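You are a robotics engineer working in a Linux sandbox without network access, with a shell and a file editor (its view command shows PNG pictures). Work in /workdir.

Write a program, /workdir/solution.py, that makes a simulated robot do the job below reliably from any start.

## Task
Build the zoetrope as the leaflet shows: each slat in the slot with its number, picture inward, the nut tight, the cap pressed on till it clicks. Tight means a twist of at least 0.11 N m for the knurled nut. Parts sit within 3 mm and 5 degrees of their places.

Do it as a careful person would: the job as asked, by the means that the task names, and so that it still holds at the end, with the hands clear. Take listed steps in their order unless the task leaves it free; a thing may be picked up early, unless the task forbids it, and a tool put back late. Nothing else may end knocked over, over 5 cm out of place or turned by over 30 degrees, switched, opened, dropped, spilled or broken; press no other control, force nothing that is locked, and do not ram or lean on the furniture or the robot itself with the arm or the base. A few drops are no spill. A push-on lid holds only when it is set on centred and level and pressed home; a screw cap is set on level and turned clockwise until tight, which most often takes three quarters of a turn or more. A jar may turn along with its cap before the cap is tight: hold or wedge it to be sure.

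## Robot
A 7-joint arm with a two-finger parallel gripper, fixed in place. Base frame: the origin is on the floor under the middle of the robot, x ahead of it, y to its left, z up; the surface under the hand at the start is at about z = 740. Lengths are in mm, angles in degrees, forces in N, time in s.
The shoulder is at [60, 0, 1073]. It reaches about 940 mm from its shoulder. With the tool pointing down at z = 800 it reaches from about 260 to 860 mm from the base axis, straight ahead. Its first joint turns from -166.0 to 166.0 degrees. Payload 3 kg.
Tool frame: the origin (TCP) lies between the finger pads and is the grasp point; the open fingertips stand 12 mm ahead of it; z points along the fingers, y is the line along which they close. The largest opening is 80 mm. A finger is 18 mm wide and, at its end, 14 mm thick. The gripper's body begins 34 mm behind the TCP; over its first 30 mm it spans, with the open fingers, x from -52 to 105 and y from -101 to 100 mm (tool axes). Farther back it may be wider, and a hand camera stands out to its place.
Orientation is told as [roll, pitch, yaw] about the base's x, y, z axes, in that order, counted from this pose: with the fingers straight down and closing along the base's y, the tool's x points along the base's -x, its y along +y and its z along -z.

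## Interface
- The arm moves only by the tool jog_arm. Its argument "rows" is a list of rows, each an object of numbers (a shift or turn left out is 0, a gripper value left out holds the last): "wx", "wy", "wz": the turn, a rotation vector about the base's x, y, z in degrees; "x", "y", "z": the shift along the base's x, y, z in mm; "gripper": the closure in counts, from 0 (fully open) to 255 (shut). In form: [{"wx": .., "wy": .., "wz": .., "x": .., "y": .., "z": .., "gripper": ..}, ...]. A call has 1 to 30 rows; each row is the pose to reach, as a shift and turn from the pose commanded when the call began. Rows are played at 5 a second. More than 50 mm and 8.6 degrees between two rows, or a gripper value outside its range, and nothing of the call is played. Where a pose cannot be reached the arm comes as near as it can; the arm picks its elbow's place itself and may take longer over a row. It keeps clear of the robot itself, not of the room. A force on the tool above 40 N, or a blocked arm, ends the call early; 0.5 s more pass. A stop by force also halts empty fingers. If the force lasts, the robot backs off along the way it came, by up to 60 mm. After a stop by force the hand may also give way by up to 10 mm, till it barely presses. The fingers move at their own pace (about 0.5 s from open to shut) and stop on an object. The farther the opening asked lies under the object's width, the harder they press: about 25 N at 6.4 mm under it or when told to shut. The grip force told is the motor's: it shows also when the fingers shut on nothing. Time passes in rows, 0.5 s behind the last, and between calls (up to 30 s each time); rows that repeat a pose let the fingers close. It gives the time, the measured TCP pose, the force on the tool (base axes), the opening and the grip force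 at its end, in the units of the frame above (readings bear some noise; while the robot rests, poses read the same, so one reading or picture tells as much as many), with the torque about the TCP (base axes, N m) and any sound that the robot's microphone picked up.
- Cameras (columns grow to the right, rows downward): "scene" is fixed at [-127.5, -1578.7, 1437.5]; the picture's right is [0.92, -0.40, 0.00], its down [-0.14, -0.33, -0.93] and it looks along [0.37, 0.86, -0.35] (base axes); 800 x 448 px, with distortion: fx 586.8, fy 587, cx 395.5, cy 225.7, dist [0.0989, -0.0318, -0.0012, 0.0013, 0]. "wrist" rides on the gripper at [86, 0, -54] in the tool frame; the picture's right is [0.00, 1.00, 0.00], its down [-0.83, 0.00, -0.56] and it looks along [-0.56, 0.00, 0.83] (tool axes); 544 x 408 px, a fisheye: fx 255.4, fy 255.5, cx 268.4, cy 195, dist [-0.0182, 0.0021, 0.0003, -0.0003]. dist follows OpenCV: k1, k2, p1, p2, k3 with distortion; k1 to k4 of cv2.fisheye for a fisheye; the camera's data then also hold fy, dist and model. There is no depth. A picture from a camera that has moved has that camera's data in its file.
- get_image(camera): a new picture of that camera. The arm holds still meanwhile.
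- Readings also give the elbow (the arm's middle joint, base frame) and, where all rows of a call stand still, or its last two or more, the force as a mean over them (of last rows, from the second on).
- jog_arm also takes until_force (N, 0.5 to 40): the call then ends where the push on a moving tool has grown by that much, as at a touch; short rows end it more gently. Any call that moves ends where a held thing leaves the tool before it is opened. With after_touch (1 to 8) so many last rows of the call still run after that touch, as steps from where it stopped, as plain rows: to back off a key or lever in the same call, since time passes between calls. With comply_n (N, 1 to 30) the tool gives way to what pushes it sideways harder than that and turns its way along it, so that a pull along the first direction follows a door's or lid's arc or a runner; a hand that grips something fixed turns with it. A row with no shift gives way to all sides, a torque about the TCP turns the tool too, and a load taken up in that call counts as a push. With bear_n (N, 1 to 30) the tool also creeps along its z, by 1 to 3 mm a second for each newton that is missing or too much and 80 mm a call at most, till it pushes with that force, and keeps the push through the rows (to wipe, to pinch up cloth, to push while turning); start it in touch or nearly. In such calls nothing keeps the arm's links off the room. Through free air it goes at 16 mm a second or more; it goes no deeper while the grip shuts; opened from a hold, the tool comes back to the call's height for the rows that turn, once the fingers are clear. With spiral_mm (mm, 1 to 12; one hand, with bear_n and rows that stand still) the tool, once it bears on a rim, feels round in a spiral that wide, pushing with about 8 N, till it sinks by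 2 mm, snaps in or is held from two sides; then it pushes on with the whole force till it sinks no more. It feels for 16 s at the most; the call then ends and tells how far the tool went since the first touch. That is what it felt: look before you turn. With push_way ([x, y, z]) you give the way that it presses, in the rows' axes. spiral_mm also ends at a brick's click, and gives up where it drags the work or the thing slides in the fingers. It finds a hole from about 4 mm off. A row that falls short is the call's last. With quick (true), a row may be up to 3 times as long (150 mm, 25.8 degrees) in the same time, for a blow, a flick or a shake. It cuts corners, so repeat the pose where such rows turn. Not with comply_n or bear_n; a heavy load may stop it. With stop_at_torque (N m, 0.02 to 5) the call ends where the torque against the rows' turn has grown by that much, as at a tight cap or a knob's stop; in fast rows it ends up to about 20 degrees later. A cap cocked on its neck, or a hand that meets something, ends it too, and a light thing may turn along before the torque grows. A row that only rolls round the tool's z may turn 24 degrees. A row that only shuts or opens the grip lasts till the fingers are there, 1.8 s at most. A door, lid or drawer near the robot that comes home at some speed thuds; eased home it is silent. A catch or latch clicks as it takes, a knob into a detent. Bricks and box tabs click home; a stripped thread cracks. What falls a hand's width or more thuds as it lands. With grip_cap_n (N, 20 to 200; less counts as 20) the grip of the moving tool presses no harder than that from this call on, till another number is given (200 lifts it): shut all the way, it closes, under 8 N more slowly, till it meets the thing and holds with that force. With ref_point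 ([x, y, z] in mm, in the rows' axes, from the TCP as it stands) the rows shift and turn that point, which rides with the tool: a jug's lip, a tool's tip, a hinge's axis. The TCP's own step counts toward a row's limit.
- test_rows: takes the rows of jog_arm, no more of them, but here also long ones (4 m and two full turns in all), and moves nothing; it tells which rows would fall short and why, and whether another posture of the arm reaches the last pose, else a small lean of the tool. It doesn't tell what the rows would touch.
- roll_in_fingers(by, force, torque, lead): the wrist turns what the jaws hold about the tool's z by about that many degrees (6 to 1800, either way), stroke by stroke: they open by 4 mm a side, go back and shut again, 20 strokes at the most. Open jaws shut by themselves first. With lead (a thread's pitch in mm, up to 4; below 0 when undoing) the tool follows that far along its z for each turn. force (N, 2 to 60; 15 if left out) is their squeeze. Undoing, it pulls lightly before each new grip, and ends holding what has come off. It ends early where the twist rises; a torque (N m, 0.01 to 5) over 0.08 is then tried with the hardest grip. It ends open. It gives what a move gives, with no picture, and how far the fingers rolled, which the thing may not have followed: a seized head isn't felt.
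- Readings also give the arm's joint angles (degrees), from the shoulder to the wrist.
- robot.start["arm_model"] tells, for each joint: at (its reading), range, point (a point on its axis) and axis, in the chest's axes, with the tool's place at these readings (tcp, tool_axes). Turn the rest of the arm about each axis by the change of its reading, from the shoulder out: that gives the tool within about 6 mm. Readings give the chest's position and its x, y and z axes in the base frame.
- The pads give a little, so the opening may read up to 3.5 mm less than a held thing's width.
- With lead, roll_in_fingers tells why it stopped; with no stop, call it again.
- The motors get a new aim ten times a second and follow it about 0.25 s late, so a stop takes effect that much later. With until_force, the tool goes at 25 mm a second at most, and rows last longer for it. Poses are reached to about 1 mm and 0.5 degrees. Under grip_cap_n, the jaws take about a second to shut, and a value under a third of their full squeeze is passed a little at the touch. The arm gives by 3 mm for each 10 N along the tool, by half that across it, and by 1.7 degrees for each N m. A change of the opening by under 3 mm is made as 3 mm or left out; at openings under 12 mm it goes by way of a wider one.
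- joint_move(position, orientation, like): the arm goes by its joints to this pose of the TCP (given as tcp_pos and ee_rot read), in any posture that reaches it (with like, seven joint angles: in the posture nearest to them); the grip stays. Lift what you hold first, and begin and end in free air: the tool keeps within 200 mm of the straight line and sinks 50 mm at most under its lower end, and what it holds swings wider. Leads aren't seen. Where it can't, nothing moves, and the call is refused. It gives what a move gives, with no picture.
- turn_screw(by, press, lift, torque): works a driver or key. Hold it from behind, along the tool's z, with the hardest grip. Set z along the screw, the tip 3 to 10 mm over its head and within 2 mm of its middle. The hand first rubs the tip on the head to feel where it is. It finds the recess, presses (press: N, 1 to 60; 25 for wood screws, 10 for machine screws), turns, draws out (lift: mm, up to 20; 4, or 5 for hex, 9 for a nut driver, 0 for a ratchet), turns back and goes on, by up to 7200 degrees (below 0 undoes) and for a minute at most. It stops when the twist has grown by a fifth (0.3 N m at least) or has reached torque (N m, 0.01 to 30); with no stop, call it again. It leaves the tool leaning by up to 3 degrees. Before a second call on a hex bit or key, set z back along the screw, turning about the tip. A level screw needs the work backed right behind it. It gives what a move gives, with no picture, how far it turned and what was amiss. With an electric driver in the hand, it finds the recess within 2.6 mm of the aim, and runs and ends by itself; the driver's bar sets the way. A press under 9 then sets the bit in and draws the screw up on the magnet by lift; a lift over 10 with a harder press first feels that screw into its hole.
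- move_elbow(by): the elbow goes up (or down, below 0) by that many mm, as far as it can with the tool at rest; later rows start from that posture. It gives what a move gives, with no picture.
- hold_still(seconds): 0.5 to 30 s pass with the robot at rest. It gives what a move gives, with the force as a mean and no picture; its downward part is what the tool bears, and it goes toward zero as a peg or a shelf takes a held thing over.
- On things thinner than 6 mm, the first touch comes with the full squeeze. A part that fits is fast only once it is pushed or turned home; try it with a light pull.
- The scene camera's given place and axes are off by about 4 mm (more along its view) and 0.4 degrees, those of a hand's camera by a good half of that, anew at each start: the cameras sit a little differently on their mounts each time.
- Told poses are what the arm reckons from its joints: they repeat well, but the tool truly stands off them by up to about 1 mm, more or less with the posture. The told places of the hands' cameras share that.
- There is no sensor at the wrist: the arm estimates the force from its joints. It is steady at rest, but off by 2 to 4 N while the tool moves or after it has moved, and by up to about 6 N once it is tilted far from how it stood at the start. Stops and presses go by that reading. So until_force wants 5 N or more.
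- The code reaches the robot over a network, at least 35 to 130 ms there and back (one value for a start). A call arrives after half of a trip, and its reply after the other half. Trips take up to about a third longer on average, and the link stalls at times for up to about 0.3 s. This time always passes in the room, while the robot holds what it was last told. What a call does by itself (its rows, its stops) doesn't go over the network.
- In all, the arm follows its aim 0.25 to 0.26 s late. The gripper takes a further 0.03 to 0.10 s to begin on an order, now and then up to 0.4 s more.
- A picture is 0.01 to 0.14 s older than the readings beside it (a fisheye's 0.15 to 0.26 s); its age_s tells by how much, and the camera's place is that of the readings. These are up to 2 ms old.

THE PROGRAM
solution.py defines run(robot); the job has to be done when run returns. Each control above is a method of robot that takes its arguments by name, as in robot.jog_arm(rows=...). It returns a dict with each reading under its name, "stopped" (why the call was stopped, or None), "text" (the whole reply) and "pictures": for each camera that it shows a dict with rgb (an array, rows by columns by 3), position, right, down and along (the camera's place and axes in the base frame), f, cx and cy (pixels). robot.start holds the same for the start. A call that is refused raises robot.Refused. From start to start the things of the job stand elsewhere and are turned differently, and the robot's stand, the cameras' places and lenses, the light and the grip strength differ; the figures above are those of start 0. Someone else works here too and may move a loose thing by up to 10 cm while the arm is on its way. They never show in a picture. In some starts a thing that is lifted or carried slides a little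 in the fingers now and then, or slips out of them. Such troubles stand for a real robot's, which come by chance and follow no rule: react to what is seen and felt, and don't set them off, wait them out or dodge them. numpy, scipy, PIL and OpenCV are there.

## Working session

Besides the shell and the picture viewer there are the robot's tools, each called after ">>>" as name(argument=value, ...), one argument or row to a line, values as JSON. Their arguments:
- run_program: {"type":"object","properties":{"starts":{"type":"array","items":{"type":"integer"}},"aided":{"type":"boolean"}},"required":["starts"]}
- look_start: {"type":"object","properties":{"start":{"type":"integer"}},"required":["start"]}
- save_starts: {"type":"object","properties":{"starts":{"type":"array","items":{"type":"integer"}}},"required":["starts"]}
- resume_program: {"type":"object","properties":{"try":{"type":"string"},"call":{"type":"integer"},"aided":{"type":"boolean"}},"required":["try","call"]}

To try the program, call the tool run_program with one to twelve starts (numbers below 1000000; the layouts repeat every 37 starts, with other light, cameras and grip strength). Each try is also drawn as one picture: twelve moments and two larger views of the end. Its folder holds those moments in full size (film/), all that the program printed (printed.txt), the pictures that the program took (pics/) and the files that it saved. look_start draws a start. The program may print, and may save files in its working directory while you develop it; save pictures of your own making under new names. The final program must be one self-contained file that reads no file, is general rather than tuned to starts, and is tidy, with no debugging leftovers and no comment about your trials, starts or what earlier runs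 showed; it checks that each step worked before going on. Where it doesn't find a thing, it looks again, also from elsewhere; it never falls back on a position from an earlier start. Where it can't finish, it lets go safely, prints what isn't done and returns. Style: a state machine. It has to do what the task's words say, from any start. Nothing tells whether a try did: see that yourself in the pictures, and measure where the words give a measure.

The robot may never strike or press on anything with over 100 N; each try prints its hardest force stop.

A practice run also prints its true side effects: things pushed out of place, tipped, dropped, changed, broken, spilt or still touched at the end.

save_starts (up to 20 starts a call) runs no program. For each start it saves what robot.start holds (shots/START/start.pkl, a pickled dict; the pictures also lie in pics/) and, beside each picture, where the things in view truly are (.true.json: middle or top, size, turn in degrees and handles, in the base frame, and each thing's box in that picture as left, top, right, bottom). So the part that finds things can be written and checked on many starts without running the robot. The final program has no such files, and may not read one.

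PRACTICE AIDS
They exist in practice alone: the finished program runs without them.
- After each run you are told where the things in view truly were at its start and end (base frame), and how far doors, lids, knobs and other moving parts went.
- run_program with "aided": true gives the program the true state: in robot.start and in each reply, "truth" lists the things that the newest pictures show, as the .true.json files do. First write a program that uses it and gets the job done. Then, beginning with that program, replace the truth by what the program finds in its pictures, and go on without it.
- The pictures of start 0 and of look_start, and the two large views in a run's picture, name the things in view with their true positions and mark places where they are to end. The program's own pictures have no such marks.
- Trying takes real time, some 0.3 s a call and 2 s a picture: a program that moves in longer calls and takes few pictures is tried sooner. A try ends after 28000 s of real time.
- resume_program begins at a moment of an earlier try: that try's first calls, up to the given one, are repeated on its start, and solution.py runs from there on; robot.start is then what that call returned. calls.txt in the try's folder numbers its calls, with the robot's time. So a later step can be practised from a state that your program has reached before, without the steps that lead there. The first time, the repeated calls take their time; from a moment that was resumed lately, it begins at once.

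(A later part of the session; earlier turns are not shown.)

```bash
cd /workdir; cat src/90_job.py
```

```text
# ---------------------------------------------------------------- the job

class State(Enum):
    SURVEY = auto()
    CHOOSE = auto()
    FETCH = auto()
    SET_DOWN = auto()
    SHIFT_RACK = auto()
    MAKE_ROOM = auto()
    DRAG = auto()
    THREAD = auto()
    TIGHTEN = auto()
    UNSCREW = auto()
    PRESS = auto()
    SEAT_SLAT = auto()
    TURN_DRUM = auto()
    STRAIGHTEN = auto()
    SEAT_HOOP = auto()
    INSPECT = auto()
    RECOVER = auto()
    SEARCH = auto()
    POSTPONE = auto()
    GIVE_UP = auto()
    DONE = auto()


class Job:
    """The state machine: each state is the method of its name, which returns the next state."""
    PATIENCE, ROUNDS = 80, 20

    def __init__(self, robot):
        self.arm, self.bench = Arm(robot), Bench()
        self.pilot, self.planner = Pilot(self.arm, self.bench), Planner(self.arm, self.bench)
        self.scout, self.hand = Scout(self.arm, self.bench, self.pilot), Hand(self.arm, self.bench, self.pilot)
        self.thing = None
        self.lost_at = None
        self.trouble = "it takes too many steps"
        self.slats_upright = False
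        self.asides = {}
        self.counts = Counter()
        self.dragged = {rack: np.zeros(3) for rack in RACKS}

    def run(self, state=State.SURVEY):
        while state is not State.DONE:
            if self.count("steps", self.bench.next) > self.PATIENCE:
                state = State.GIVE_UP
            state = self.step(state)

    def step(self, state):
        try:
            return getattr(self, state.name.lower())()
        except Lost as trouble:
            self.trouble, self.thing, self.lost_at = trouble, trouble.thing, None
            return State.SEARCH
        except Setback as trouble:
            self.trouble = trouble
            return State.RECOVER
        except GiveUp as trouble:
            self.trouble = trouble
            return State.POSTPONE

    def count(self, *key):
        """How often this has come up, this time included."""
        self.counts[key] += 1
        return self.counts[key]

    def survey(self):
        self.scout.survey(17 * (self.count("survey") % 3 - 1))
        return State.CHOOSE

    def choose(self):
        """Goes on with the next thing, or first sees to one that the drum would be in the way of."""
        bench, self.thing = self.bench, self.hand.thing or self.bench.next
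        if not len(bench.free_spots):
            return State.SURVEY
        if self.hand.thing:
            return self.placing()
        if self.thing is None:
            return State.INSPECT
        if self.thing is CAP and bench.knows(CAP) and bench.holder(CAP):
            return State.PRESS
        if self.thing is HOOP and not self.slats_upright and bench.knows(HOOP) and not bench.lies_askew(HOOP):
            return State.STRAIGHTEN
        return self.look_ahead() or State.FETCH

    def look_ahead(self):
        """The state that sees to a later thing which is out of place or would get hard to take, if there is one."""
        bench, planner = self.bench, self.planner
        ahead = SLATS[self.thing.number:] if self.thing in SLATS else (COLLAR, NUT, CAP) if self.thing is DISK else ()
        for later in ahead:
            if not bench.knows(later) or later in (*bench.done, *bench.postponed) or self.counts["ahead", later] > 2:
                continue
            if later in STACK:
                state = not planner.is_handy(later) and State.FETCH
            elif self.thing is SLATS[0]:
                state = not planner.is_handy(later) and State.SHIFT_RACK
            else:
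                state = (bench.lies_askew(later) or planner.gets_cramped(later)) and State.FETCH
            if state:
                self.thing = later
                self.count("ahead", later)
                return state
        return None

    def placing(self):
        """The state that puts down what is held."""
        if self.thing in SLATS:
            return State.SEAT_SLAT
        if self.thing is not self.bench.next or not self.hand.grip.true:
            return State.SET_DOWN
        if self.thing is HOOP:
            return State.SEAT_HOOP if self.slats_upright else State.SET_DOWN
        return State.THREAD

    # Taking things up and putting them aside

    def fetch(self):
        bench, planner, thing = self.bench, self.planner, self.thing
        if not bench.knows(thing) or (bench.lies_askew(thing) and thing is not self.scout.just_found):
            raise Lost(thing)
        grip = planner.direct_grip(thing) if thing in SLATS else planner.grip(thing)
        if grip is None and thing in SLATS:
            can_turn = thing is bench.next and bench.slats_in(DISK) and not bench.lies_askew(thing)
            if can_turn and planner.true_grip(thing) and self.count("turn", thing) < 3:
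                return State.TURN_DRUM
            grip = planner.passing_grip(thing)
        if grip is None:
            return State.MAKE_ROOM if bench.lies_askew(thing) else State.SHIFT_RACK
        if thing in SLATS and not grip.true:
            self.scout.check_spindle(*self.scout.look_over(bench.place(DISK), 230, (90,)))
        pose, grip = self.look_before_taking(thing, grip)
        if pose is None:
            return State.FETCH
        self.scout.just_found = None
        if bench.holder(thing) is FOOT:
            self.hand.take(thing, pose, grip)
            return State.TIGHTEN if self.count("tighten") % 3 else State.UNSCREW
        self.hand.take(thing, pose, replace(grip, true=False) if thing in STACK and pose.tilt > 1 else grip)
        self.hand.draw_out()
        return self.placing()

    def look_before_taking(self, thing, grip):
        """Measures a thing from close by and hovers over the grip; tells its pose and the grip, unless it has moved."""
        arm, bench, scout = self.arm, self.bench, self.scout
        planned, holder = bench.pose(thing), bench.holder(thing)
        if holder in RACKS:
            pose = scout.check_slat(thing, scout.face_slat(thing, grip))
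        else:
            self.pilot.travel(grip.backed(min(thing.rise, 80)))
            if holder:
                scout.check_spindle(arm.look())
            elif not bench.lies_askew(thing):
                scout.check(thing, arm.look())
            pose = bench.pose(thing)
        if apart(bench.place(thing), planned.place) > 5 or angle_between(pose.axes, planned.axes) > 4:
            return None, None
        grip = pose.carry(planned.relate(grip))
        if holder in RACKS:
            self.pilot.travel(grip.backed(30))
        return pose, grip

    def set_down(self):
        """Puts what is held on the bench, where it can be taken with a better grip."""
        arm, bench, hand, thing = self.arm, self.bench, self.hand, self.thing
        down = self.planner.free_spot(thing, hand.grip)
        if down is None:
            raise GiveUp(f"there is no free place for the {thing.name}")
        self.pilot.travel(down.backed(30))
        hand.check_hold()
        arm.feel(down.backed(0.5), 8, step=4)
        pose = hand.pose
        hand.release(hand.grip.width + 5, 24, rows=6)
        hand.release(down.opening, 21, rows=1)
        stands = thing not in SLATS and min(pose.tilt, 180 if thing in (NUT, CAP) else 180 - pose.tilt) < 40
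        standing = upright(at(pose.world(thing.middle), bench.table), pose.facing * (thing is DISK))
        bench.enter(thing, standing if stands else pose)
        return State.CHOOSE

    def make_room(self):
        """Has a slat taken out of the drum for now, if that lets the hand get at a fallen thing."""
        in_the_way = self.planner.in_the_way(self.thing) if self.bench.in_drum(self.thing) else []
        if not in_the_way:
            return State.DRAG
        self.thing = in_the_way[0]
        return State.FETCH

    def drag(self):
        """Slides a thing under the fingertips out of a place where it cannot be gripped."""
        arm, bench, thing = self.arm, self.bench, self.thing
        way = None if bench.holder(thing) else self.planner.drag(thing)
        if way is None:
            raise GiveUp(f"there is no way to take hold of the {thing.name}")
        self.pilot.travel(way[0].raised(25))
        self.scout.just_found = None
        if arm.feel(way[0].raised(-8), 7):
            for step in way[1:]:
                arm.wipe(step, 8)
            bench.enter(thing, way[-1].carry(way[0].relate(bench.pose(thing))))
        arm.lift(25, step=8)
        return State.CHOOSE

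    def shift_rack(self):
        """Drags a rack a little by one of its slats, to make room for the hand."""
        arm, bench = self.arm, self.bench
        shift = self.planner.rack_shift(self.thing, self.dragged)
        if shift is None:
            self.counts["ahead", self.thing] = 3
            return State.DRAG if self.thing is bench.next else State.CHOOSE
        by, slat, grip = shift
        rack = bench.holder(slat)
        pose, grip = self.look_before_taking(slat, grip)
        if pose:
            self.hand.close_on(grip)
            arm.feel(grip.shifted(by), 18, step=2.5)
            moved = at(arm.tool.place - grip.place, 0)
            self.dragged[rack] += moved
            bench.enter(rack, bench.pose(rack).shifted(0.93 * moved))
            self.hand.release(9, 30, rows=5)
        return State.CHOOSE

    # The parts on the spindle

    def thread(self):
        arm, bench, hand, part = self.arm, self.bench, self.hand, self.thing
        hover = self.planner.over_spindle(part, hand.grip)
        if hover is None:
            return State.SET_DOWN
        self.pilot.travel(hover)
        view = arm.look()
        hand.check_hold()
        if part is not DISK:
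            self.scout.check_spindle(view)
        tip = upright(bench.pose(FOOT).world(Foot.SPINDLE * UP), hand.pose.facing)
        if apart(tip.place, hand.pose.place) > 6:
            return State.THREAD
        arm.heard = ""
        if part is CAP:
            hand.feel_in(tip, 12, 5, 8, HOLE_SEARCH)
            hand.release(2 * CAP.radius + 14, 30)
            bench.put(CAP, FOOT, HOMES[CAP][1].raised(1))
            return State.PRESS
        if part is NUT:
            hand.feel_in(tip, 24, 9, 8, HOLE_SEARCH)
            return State.TIGHTEN
        hand.feel_in(tip, 14, 9, 10, HOLE_SEARCH)
        shoulder = upright(at(hand.pose.place, bench.table + Foot.SHOULDER), tip.facing)
        depth = min(shoulder.place[2] - bench.home(part).place[2] - 1.5, hand.grip.place[2] + 7)
        hand.feel_in(shoulder, depth, depth / 2, 10, SHOULDER_SEARCH)
        return self.leave_on_spindle()

    def leave_on_spindle(self):
        """Lets go of the part and draws the hand clear; a loose one has to show at its place."""
        arm, bench, part = self.arm, self.bench, self.thing
        bench.mount(part)
        if part is DISK:
            bench.enter(DISK, upright(bench.place(DISK), self.hand.pose.facing))
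        self.hand.release(2 * part.radius + 14, bench.table + Foot.SPINDLE + 45 - arm.aim.place[2], step=15)
        view = arm.look()
        with suppress(Lost):
            self.scout.check_spindle(view)
        if part.slides and not self.scout.is_home(part, [view]):
            bench.lose(part)
            raise Lost(part)
        return State.CHOOSE

    def tighten(self):
        """Runs the nut down, and then feels that it takes well over the twist that counts as tight."""
        arm, bench = self.arm, self.bench
        highest = bench.home(NUT).place[2] + NUT.grip + 6
        self.pilot.load = None
        for _ in range(5):
            stopped = arm.call("roll_in_fingers", by=720, force=15, torque=0.16, lead=1.0)["stopped"]
            arm.line(replace(arm.aim, place=at(bench.place(FOOT), min(arm.aim.place[2], highest))), step=3)
            if stopped:
                break
        arm.fingers(0)
        if abs(arm.gap - 2 * NUT.radius) > 5:
            raise Setback("the nut is not on the spindle")
        bench.put(NUT, FOOT, upright((arm.aim.place[2] - NUT.grip - bench.table) * UP))
        if not self.hand.wring(0.16):
            raise Setback("the nut is not tight")
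        return self.leave_on_spindle()

    def unscrew(self):
        """Takes off a nut that does not get tight, to look at it on the bench."""
        arm = self.arm
        load, self.pilot.load = self.pilot.load, None
        for _ in range(4):
            if arm.call("roll_in_fingers", by=-720, force=25, lead=-1.0)["stopped"]:
                break
        arm.fingers(0)
        if arm.feel(arm.aim.raised(24), 10):
            raise Setback("the nut does not come off")
        self.pilot.load = load
        return State.SET_DOWN

    def press(self):
        """Presses on the cap with the shut fingers, a little harder with each step, till it clicks."""
        arm, top = self.arm, self.bench.home(CAP).world(CAP.height * UP)
        poke = self.planner.best((Grip.poke(top, yaw) for yaw in YAWS), (FOOT, *STACK), (0, 20))
        if poke is None:
            raise GiveUp("the cap is out of reach")
        self.pilot.travel(poke.raised(20))
        self.scout.check_spindle(arm.look())
        poke = replace(poke, place=at(self.bench.place(FOOT), poke.place[2]))
        arm.line(poke.raised(12), rest=1)
        if not arm.feel(poke.raised(-4), 8):
            raise Lost(CAP)
        step = min(1.5 * self.count("press"), 4.5)
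        for _ in range(int(24 / step)):
            if arm.heard_click or not arm.play(arm.rows_to(arm.aim.raised(-step), rest=2)):
                break
        arm.line(poke.raised(5), step=8)
        if not arm.heard_click:
            raise Setback("the cap does not click")
        return self.leave_on_spindle()

    # The slats

    def seat_slat(self):
        """Stands the slat that is held in its slot or, with a grip that does not fit there, in another for now."""
        arm, bench, hand, slat = self.arm, self.bench, self.hand, self.thing
        stand = self.planner.free_slot(slat, hand.grip)
        if stand is None:
            return State.SET_DOWN
        holder, slot = stand
        depth, true_grip = holder.RIM - holder.FLOOR, hand.grip.true
        for high in (True, False):
            over = bench.pose(holder).carry(slot).raised(depth + 16).carry(hand.grip)
            self.pilot.travel(high and self.pilot.aloft(over) or over)
            view = arm.look()
            hand.check_hold()
            with nullcontext() if high else suppress(Lost):
                if holder is DISK and true_grip:
                    self.scout.check_spindle(view)
        mouth = bench.pose(holder).carry(slot).raised(depth)
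        smooth = hand.feel_in(mouth, depth - 3, 4, 7, SLOT_SEARCH if true_grip else CROSS_SEARCH)
        if not arm.reply["stopped"]:
            arm.lift(-2.5, step=1, rest=3)
        hand.release_slat()
        bench.put(slat, holder, slot)
        self.slats_upright = False
        if not (smooth and true_grip):
            self.measure_leans()
        return State.CHOOSE

    def turn_drum(self):
        """Turns the drum so that the next slots come within reach."""
        turns = np.array([by for by in range(-165, 166, 15) if by])
        gains = self.planner.easy_slats(self.bench.pose(DISK).facing + turns) - abs(turns) / 200
        self.turn_by([turns[i] for i in np.argsort(-gains) if gains[i] > 0])
        return State.CHOOSE

    def turn_by(self, turns):
        """Makes the first of these turns that it can, by a slat that stands in the drum."""
        arm, bench = self.arm, self.bench
        way = self.planner.drum_turn(turns)
        if way is None:
            raise Setback("the drum cannot be turned as it has to be")
        by, slat, grip = way
        pose, grip = self.look_before_taking(slat, grip)
        if pose:
            drum = bench.pose(DISK)
            self.hand.close_on(grip)
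            angles = np.r_[np.linspace(0, by, int(abs(by) / 3) + 2), by, by]
            arm.follow([drum.spun(angle).carry(drum.relate(grip)) for angle in angles])
            bench.enter(DISK, drum.spun(by))
            self.hand.release(8.5, 50, rows=8, step=6)
            self.scout.check_spindle(arm.look())

    def measure_leans(self):
        """How far each seated slat leans outward, and the views that tell it; one that is amiss is looked for."""
        bench = self.bench
        views = self.scout.look_over(bench.place(DISK), 260, (-90, 90), aside=0)
        if not self.scout.find(DISK, views, bench.place(DISK), 20):
            raise Lost(DISK)
        homes = {slat: bench.home(slat) for slat in bench.done if slat in SLATS}
        if not all(abs(slat_lean(views, home)) < 6 for home in homes.values()):
            views += self.scout.look_over(bench.place(DISK), 260, (0, 180), aside=0)
        leans = {slat: slat_lean(views, home) for slat, home in homes.items()}
        for slat, lean in leans.items():
            if not abs(lean) < 6 and self.count("unseen", slat) < 3:
                bench.lose(slat)
                raise Lost(slat)
        return leans, views

    def straighten(self):
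        """Pinches the tops of slats that lean, since the hoop only goes over upright ones.

        Where a pinch has left a slat leaning, the next one is set a little to the other side.
        """
        leans, _ = self.measure_leans()
        fussy = self.count("straighten") < self.ROUNDS
        crooked = [slat for slat, lean in leans.items() if lean > 2 or (fussy and lean < -2)]
        for slat in crooked:
            aside = np.clip(self.asides[slat] + 0.5 * np.sign(leans[slat]), -1.5, 1.5) if slat in self.asides else 0
            pose = self.bench.pose(slat).carry(upright(aside * FRONT))
            grip = self.planner.best(map(pose.carry, slat.pinches), (slat,), (0, 30))
            if grip is None:
                self.turn_by((90, -90, 60, -60))
                break
            self.pilot.travel(grip.backed(25))
            self.arm.line(grip, step=10, rest=1)
            self.hand.release(grip.width, 12, rows=8, step=4)
            self.asides[slat] = aside
        self.slats_upright = not crooked
        return State.CHOOSE

    # The hoop

    def seat_hoop(self):
        arm, bench, hand = self.arm, self.bench, self.hand
        away = at(hand.pose.place - bench.place(DISK), 0)
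        if hand.pose.place[2] < bench.place(DISK)[2]:
            hand.bring(hand.pose.shifted(unit(away) * max(0, 215 - np.linalg.norm(away))), step=8)
        grips = (upright(bench.home(HOOP).place + 24 * UP, yaw).carry(hand.grip) for yaw in YAWS)
        hover = self.planner.best((replace(grip, cost=abs(apart(grip.place, arm.chain.shoulder) - 540) / 20)
                                   for grip in grips), SLATS, (0, -24))
        if hover is None:
            return State.SET_DOWN
        self.pilot.travel(hover)
        for gap in (19, 15):
            view = arm.look()
            hand.check_hold()
            self.scout.check_drum(view)
            self.scout.measure_hoop(view)
            hand.bring(upright(bench.home(HOOP).place + gap * UP, hand.pose.facing), step=3, swing=1, rest=2)
        arm.lift(2 - gap, step=1.5, rest=2)
        hand.release(24, 40, rows=5)
        bench.mount(HOOP)
        return State.CHOOSE

    def inspect(self):
        """Sees that the hoop sits at its place over upright slats; if not, it has to come off again.

        The first few times, it asks for a good margin.
        """
        leans, views = self.measure_leans()
        bench, home = self.bench, self.bench.home(HOOP)
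        most_off, most_lean = (1.8, 2.2) if self.count("inspect") < 4 else (2.7, 2.9)
        fit = fit_outline(views, HOOP.outline, home.raised(2), TILTING, 7)
        seated = fit.share() > 0.4 and np.linalg.norm(fit.pose.place - home.place) < most_off and fit.pose.tilt < 1.6
        crooked = [slat.name for slat, lean in leans.items() if abs(lean) > most_lean]
        if not seated or (crooked and self.counts["straighten",] < self.ROUNDS):
            self.slats_upright = False
            bench.lose(HOOP)
            raise Lost(HOOP)
        if crooked:
            print("Built, but these still lean:", ", ".join(crooked))
        return State.DONE

    # When something has gone wrong

    def recover(self):
        """Backs off after a setback.

        What is still held is tried again, and then set down for a new grip; what has left the fingers is looked for.
        """
        arm, hand = self.arm, self.hand
        arm.settle(1.5)
        holds, self.lost_at, self.scout.just_found = hand.holds(), arm.tool.place, None
        if not holds:
            arm.fingers(arm.gap + 14)
        if arm.aim.place[2] < self.pilot.clear_height(arm.aim):
            arm.play(arm.rows_to(arm.aim.backed(24), step=8))
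        if holds:
            self.thing, tries = hand.thing, self.count("held", hand.thing)
            if tries % (4 if hand.thing in SLATS else 2) == 0:
                return State.SET_DOWN
            if hand.thing in SLATS:
                self.scout.measure_held(90 * (tries % 4 - 1))
        elif hand.thing:
            self.thing, self.pilot.load = hand.thing, None
            return State.SEARCH
        return State.CHOOSE

    def search(self):
        self.scout.search(self.thing, self.lost_at)
        return State.CHOOSE

    def postpone(self):
        """Leaves a slat that cannot be had till the others are out of its way."""
        bench = self.bench
        if self.thing not in SLATS or self.hand.thing:
            return State.GIVE_UP
        bench.postponed.add(self.thing)
        return State.GIVE_UP if bench.next in (*bench.postponed, HOOP) else State.CHOOSE

    def give_up(self):
        """Puts down what is held, draws the hand clear, and tells what is left."""
        arm, bench, hand = self.arm, self.bench, self.hand
        with suppress(Setback, GiveUp):
            if hand.holds():
                self.thing = hand.thing
                self.set_down()
        with suppress(Setback):
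            if hand.holds():
                arm.feel(arm.aim.raised(bench.table - arm.aim.place[2]), 8, step=4)
            hand.release(arm.gap + 14, max(0, bench.table + 260 - arm.aim.place[2]))
        left = [thing.name for thing in bench.left] or ["the last check"]
        print(f"Stopped, as {self.trouble}. Not done:", ", ".join(left))
        return State.DONE


def run(robot):
    Job(robot).run()
```

```bash
cd /workdir; cat dev/t53.py dev/rec.py dev/y12.py dev/sm.sh dev/lg.sh; nproc; free -g
```

```text
from t18 import *
import re
cases=[]
for d in sorted(glob.glob('/workdir/runs/062_*')):
    L=open(d+'/log.txt').read().split('\n')
    for i,l in enumerate(L):
        m=re.match(r'SEARCH slat (\d+) t=\d+ p=(\d+)',l)
        if m and 'DROPPED' in L[i-1]:
            cases.append((os.path.basename(d),int(m[1]),int(m[2]),eval(L[i-1].split('-> ')[1])))
def run_case(run,k,p,lost,n=4,show=3):
    job=job_at(run,p); b=job.bench; th=SLATS[k-1]; views=[P(run,i) for i in range(p,p+n)]
    centre=P(run,p-1).shot.tool.place
    h=Hunt(th,views,b); vs=h.best([b.home(th),b.pose(th)],h.seeds(centre,170,job.arm.chain.shoulder))
    s=''
    for t,pose in vs[:show]:
        mid=pose.world(th.middle); e=[np.linalg.norm(mid-x[1]) for x in lost]
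        s+=' | %.2f r%.0f z%.0f e%.0f#%d'%(t,apart(mid,b.place(DISK)),mid[2],min(e),np.argmin(e))
    print(run[-3:],k,'p',p,len(b.slats_in(DISK)),[(x[0],x[1][2]) for x in lost],s,flush=True)
if __name__=='__main__':
    for c in cases:
        if c[3]: run_case(*c)


# ---- dev only
import pickle, time, traceback, builtins, os
np.set_printoptions(precision=1, suppress=True, linewidth=220)
_log = open('log.txt', 'a')
def print(*a, **k):
    builtins.print(*a, **k, file=_log, flush=True)
class Rec:
    count = 0; truth = []; calls = 0; own = 0; budget = 1500; job = None; skip = False
class OutOfBudget(BaseException): pass
class Proxy:
    """Counts calls, logs stops and sounds."""
    def __init__(self, robot): self._r = robot; self.start = robot.start; self.Refused = robot.Refused
    def __getattr__(self, name):
        def call(**k):
            Rec.calls += 1; Rec.own += 1
            if Rec.own > Rec.budget: raise OutOfBudget()
            try: o = getattr(self._r, name)(**k)
            except self._r.Refused as e:
                print('   ! refused', Rec.calls, name, str(e)[:200], {a: np.round(b).tolist() for a, b in k.items() if a != 'rows'}); raise
            text = o.get('text', '')
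            heard = [l for l in text.split('\n') if 'heard' in l]
            if heard or (o.get('stopped') and ('until_force' not in k or 'left' in o['stopped'] or 'limit' in o['stopped'])) or 'hold nothing' in text or 'out of reach' in text:
                print('   !', Rec.calls, name, 't=%.0f' % o['t'], o['tcp_pos'], o['finger_gap'], (o.get('stopped') or '')[:150], [h[-80:] for h in heard], o['wrist_force'][2], 'reach' * ('out of reach' in text))
            return o
        return call
THINGS = (*ORDER, FOOT, LEAFLET, *RACKS)
def key(t): return None if t is None else THINGS.index(t)
def unkey(k): return None if k is None else THINGS[k]
def pack(b):
    return dict(table=b.table, wood=b.wood, free_spots=b.free_spots, away=[key(t) for t in b.away], done=[key(t) for t in b.done], postponed=[key(t) for t in b.postponed],
                stands={key(t): (key(h), h.slots.index(p) if h and p in h.slots else (p.place, p.axes)) for t, (h, p) in b.stands.items()})
def unpack(b, d):
    b.table, b.wood, b.free_spots = d['table'], d['wood'], d['free_spots']
    b.away, b.done = {unkey(k) for k in d['away']}, [unkey(k) for k in d['done']]
    b.postponed = {unkey(k) for k in d.get('postponed', [])}
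    b.stands = {unkey(t): (unkey(h), unkey(h).slots[p] if isinstance(p, int) else Pose(*p)) for t, (h, p) in d['stands'].items()}
def _rec_look(self):
    self.settle()
    o = self.robot.get_image(camera="wrist")
    Rec.truth = o.get('truth', [])
    pic = o['pictures']['wrist']; job = Rec.job; load = job.pilot.load
    pickle.dump(dict(pic=pic, p=self.tool.place, R=self.tool.axes, gap=self.gap, errors=self.errors, truth=Rec.truth, bench=pack(job.bench), call=Rec.calls,
                     load=load and (key(load[0]), load[1].__dict__)), open('p%03d.pkl' % Rec.count, 'wb'))
    Rec.count += 1
    if load and Rec.truth:
        thing, grip = load; pose = grip.holding(self.tool); mid = pose.world(thing.box[0, 5] / 2 * UP)
        t = min(tr(thing.name.split()[0]), key=lambda t: np.linalg.norm(t['centre'] - mid), default=None)
        if t:
            off = (t['centre'] - mid) @ self.tool.axes
            if abs(off).max() > 4.5 or t.get('tilt', 0) > 2: print('   HAND', thing.name, 'p', Rec.count - 1, 'off', off, 'tilt', t.get('tilt'), 'gap', self.gap)
    return View(Shot(pic, self.tool, self.gap), self.errors)
Arm.look = _rec_look
def tr(name):
    return [t for t in Rec.truth if name in t['name']]
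def dump_state(job):
    load = job.pilot.load
    pickle.dump(dict(bench=pack(job.bench), errors=job.arm.errors, thing=key(job.thing), load=load and (key(load[0]), load[1].__dict__), lost_at=job.lost_at,
                     aim=(job.arm.aim.place, job.arm.aim.axes), dragged=[job.dragged[r] for r in RACKS], upright=job.slats_upright), open('state_%04d.pkl' % Rec.calls, 'wb'))
def resume(robot, run, call):
    d = pickle.load(open('/workdir/runs/%s/state_%04d.pkl' % (run, call), 'rb'))
    first = pickle.load(open('/workdir/runs/%s/start.pkl' % run, 'rb'))
    p = Proxy(robot); p.start = {**first, **{k: v for k, v in robot.start.items() if k != 'arm_model'}}
    job = Rec.job = Job(p); unpack(job.bench, d['bench']); job.arm.errors = d['errors']; job.thing = unkey(d['thing']); job.lost_at = d['lost_at']
    job.pilot.load = d['load'] and (unkey(d['load'][0]), Grip(**d['load'][1])); job.arm.aim = Pose(*d['aim']); job.dragged = dict(zip(RACKS, d['dragged'])); job.slats_upright = d.get('upright', False)
    Rec.calls = call; pickle.dump(first, open('start.pkl', 'wb'))
    return job
def fresh(robot):
    pickle.dump({k: v for k, v in robot.start.items() if k not in ('pictures', 'truth')}, open('start.pkl', 'wb'))
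    Rec.job = Job(Proxy(robot))
    return Rec.job
_step = Job.step
def step(self, state):
    dump_state(self)
    if state in (State.RECOVER, State.SEARCH, State.GIVE_UP, State.POSTPONE): print('  TROUBLE', self.trouble)
    if state is not State.CHOOSE: print('%s %s t=%.0f p=%d c=%d' % (state.name, self.thing and self.thing.name, self.arm.reply['t'], Rec.count, Rec.calls))
    t0 = time.process_time()
    r = _step(self, state)
    if time.process_time() - t0 > 6: print('   slow', state.name, round(time.process_time() - t0))
    return r
Job.step = step
_sink = Hand.sink
def sink(self, mouth, depth, force):
    r = _sink(self, mouth, depth, force)
    if r != depth: print('   sink %.1f of %.1f' % (r, depth), mouth.place, self.arm.reply['wrist_force'])
    return r
Hand.sink = sink
_ml = Job.measure_leans
def ml(self):
    r = _ml(self); print('   leans', np.array(list(r[0].values())), 'p', Rec.count)
    if HOOP in self.bench.done:
        fit = fit_outline(r[1], HOOP.outline, self.bench.home(HOOP).raised(2), TILTING, 7)
        print('   hoop', fit.pose.place - self.bench.home(HOOP).place, 'tilt %.1f share %.2f' % (fit.pose.tilt, fit.share()))
    return r
Job.measure_leans = ml
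_take = Hand.take
def take(self, thing, pose, grip):
    if grip.axes[2, 2] > -0.999 or grip.cost > 15: print('   grip', thing.name, 'tilt %.0f cost %.0f w %.0f' % (180 - grip.tilt, grip.cost, grip.width), grip.true)
    return _take(self, thing, pose, grip)
Hand.take = take
def versus(thing, pose):
    mid = pose.world(thing.middle); t = min(tr(thing.name.split()[0]), key=lambda t: np.linalg.norm(t['centre'] - mid), default=None)
    return '%s tilt %.0f' % (mid.round(), pose.tilt) + (' true tilt %s err %s' % (t.get('tilt'), (mid - t['centre']).round()) if t else '')
_best = Hunt.best
def best(self, guesses, seeds, *a):
    r = _best(self, guesses, seeds, *a); print('   hunt p%d' % Rec.count, ' '.join('%.2f' % v[0] for v in r), versus(self.thing, r[0][1])); return r
Hunt.best = best
_ef = Bench.enter_fallen
def ef(self, thing, pose):
    _ef(self, thing, pose); print('   FOUND', thing.name, self.holder(thing) and self.holder(thing).name, versus(thing, self.pose(thing)))
Bench.enter_fallen = ef
_mh = Scout.measure_held
def mh(self, spin):
    thing, a = self.pilot.load; _mh(self, spin); b = self.pilot.load[1]; tool = self.arm.tool
    print('   held', (b.holding(tool).place - a.holding(tool).place) @ tool.axes, 'turn %.1f' % angle_between(a.axes, b.axes), versus(thing, b.holding(tool)))
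Scout.measure_held = mh
_gu = Job.give_up
def gu(self):
    # dev: go on past a slat that is lost, to see more of the job
    if Rec.skip and self.thing in SLATS and self.thing not in self.bench.done and not self.hand.thing and self.count('skip') < 4:
        print('   SKIP', self.thing.name, [(t['centre'], t['yaw'], t['tilt']) for t in tr('slat') if t.get('tilt', 0) > 5])
        self.bench.done.append(self.thing); self.bench.away.add(self.thing); return State.CHOOSE
    return _gu(self)
Job.give_up = gu
def guarded(f):
    try: f()
    except OutOfBudget: print('OUT OF BUDGET')
    except Exception: print(traceback.format_exc())
    print('END calls', Rec.calls, 'done', len(Rec.job.bench.done))
def run(robot):
    guarded(fresh(robot).run)
_wr = Hand.wring
def wr(self, twist):
    seen = []; _settle = self.arm.settle
    def settle(*a): _settle(*a); seen.append(round(float(self.arm.moment[2]), 2))
    self.arm.settle = settle
    try: r = _wr(self, twist)
    finally: del self.arm.settle
    print('   twist', r, seen, 'grip', self.arm.reply['grasp_force']); return r
Hand.wring = wr
_cf = Hunt.confirm
def cf(self, guess):
    r = _cf(self, guess); print('   confirm %.2f' % r[0], versus(self.thing, r[1])); return r
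Hunt.confirm = cf
_fs = Planner.free_spot
def fs(self, thing, grip):
    r = _fs(self, thing, grip)
    if r: print('   down at', r.place.round(), 'tool tilt %.0f thing tilt %.0f' % (180 - r.tilt, grip.holding(r).tilt))
    return r
Planner.free_spot = fs


def run(robot):
    """Dev: the whole job with deliberate drops of slats over the drum."""
    Rec.budget = 2200
    job = fresh(robot); arm, bench = job.arm, job.bench
    rng = np.random.default_rng(int(abs(robot.start['tcp_pos'][0] * 70 + robot.start['tcp_pos'][1] * 30)) + 1)
    doomed = {SLATS[rng.integers(1, 5)], SLATS[rng.integers(5, 9)], SLATS[rng.integers(9, 12)]}
    seat = Job.seat_slat
    def dropping(self):
        slat = self.thing
        if slat not in doomed or slat is not bench.next or not self.planner.fits_home(slat, self.hand.grip):
            return seat(self)
        doomed.discard(slat)
        over = bench.home(slat).raised(25).carry(self.hand.grip)
        spot = bench.place(DISK) + 88 * np.sqrt(rng.uniform()) * heading(rng.uniform(0, 360))
        over = self.pilot.aloft(over.shifted(at(spot - bench.home(slat).place, 0))) or over
        self.pilot.travel(over)
        arm.fingers(17); arm.fingers(0); arm.settle(2)
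        arm.look()
        homes = [bench.home(s).world(s.middle) for s in bench.done if s in SLATS]
        lost = [t for t in tr('slat') if t.get('tilt', 0) > 6 or (apart(t['centre'], bench.place(DISK)) < 110 and min([np.linalg.norm(t['centre'] - h) for h in homes] + [99]) > 6)]
        raise Setback('DROPPED %s at r=%.0f -> %s' % (slat.name, apart(arm.tool.place, bench.place(DISK)),
                      [('r=%.0f' % apart(t['centre'], bench.place(DISK)), t['centre'], t['tilt']) for t in lost]))
    Job.seat_slat = dropping
    guarded(job.run)
#!/bin/bash
# one line per start of a run
for d in /workdir/runs/$1_start*; do f=$d/log.txt
echo "$(basename $d): $(grep -c TROUBLE $f) troubles, $(grep -c '^STRAIGHTEN' $f) straighten, $(grep -c '^INSPECT' $f) inspect, t=$(grep -o ' t=[0-9]*' $f | tail -1 | cut -d= -f2), $(grep 'END calls' $f) | $(grep -h 'Stopped\|Built\|BUDGET\|Traceback' $f | cut -c1-150) | $(grep '   hoop' $f | tail -1) | maxlean $(grep leans $f | tail -1 | sed 's/.*\[//; s/\].*//' | tr -s ' ' '\n' | tr -d '-' | sort -g | tail -1)"
done
#!/bin/bash
# short view of a run's logs
for d in /workdir/runs/$1_start${2:-*}; do echo "== $(basename $d)"; grep -v '^FETCH\|^SEAT_SLAT\|^THREAD\|^TIGHTEN\|^PRESS\|^SURVEY\|^STRAIGHTEN\|slow \|heard: snap\|rose to the torque\|sink 1[78]\.. of 24\|sink [678]\.. of 12\|^RECOVER\|^SEAT_HOOP\|^INSPECT\|   grip \|twist\|HAND\|leans' $d/log.txt | sed 's/; the commanded pose is now the measured one//' | uniq | cut -c1-${3:-170}; grep leans $d/log.txt | tail -1; done
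2
               total        used        free      shared  buff/cache   available
Mem:               3           0           3           0           0           3
Swap:              0           0           0
```

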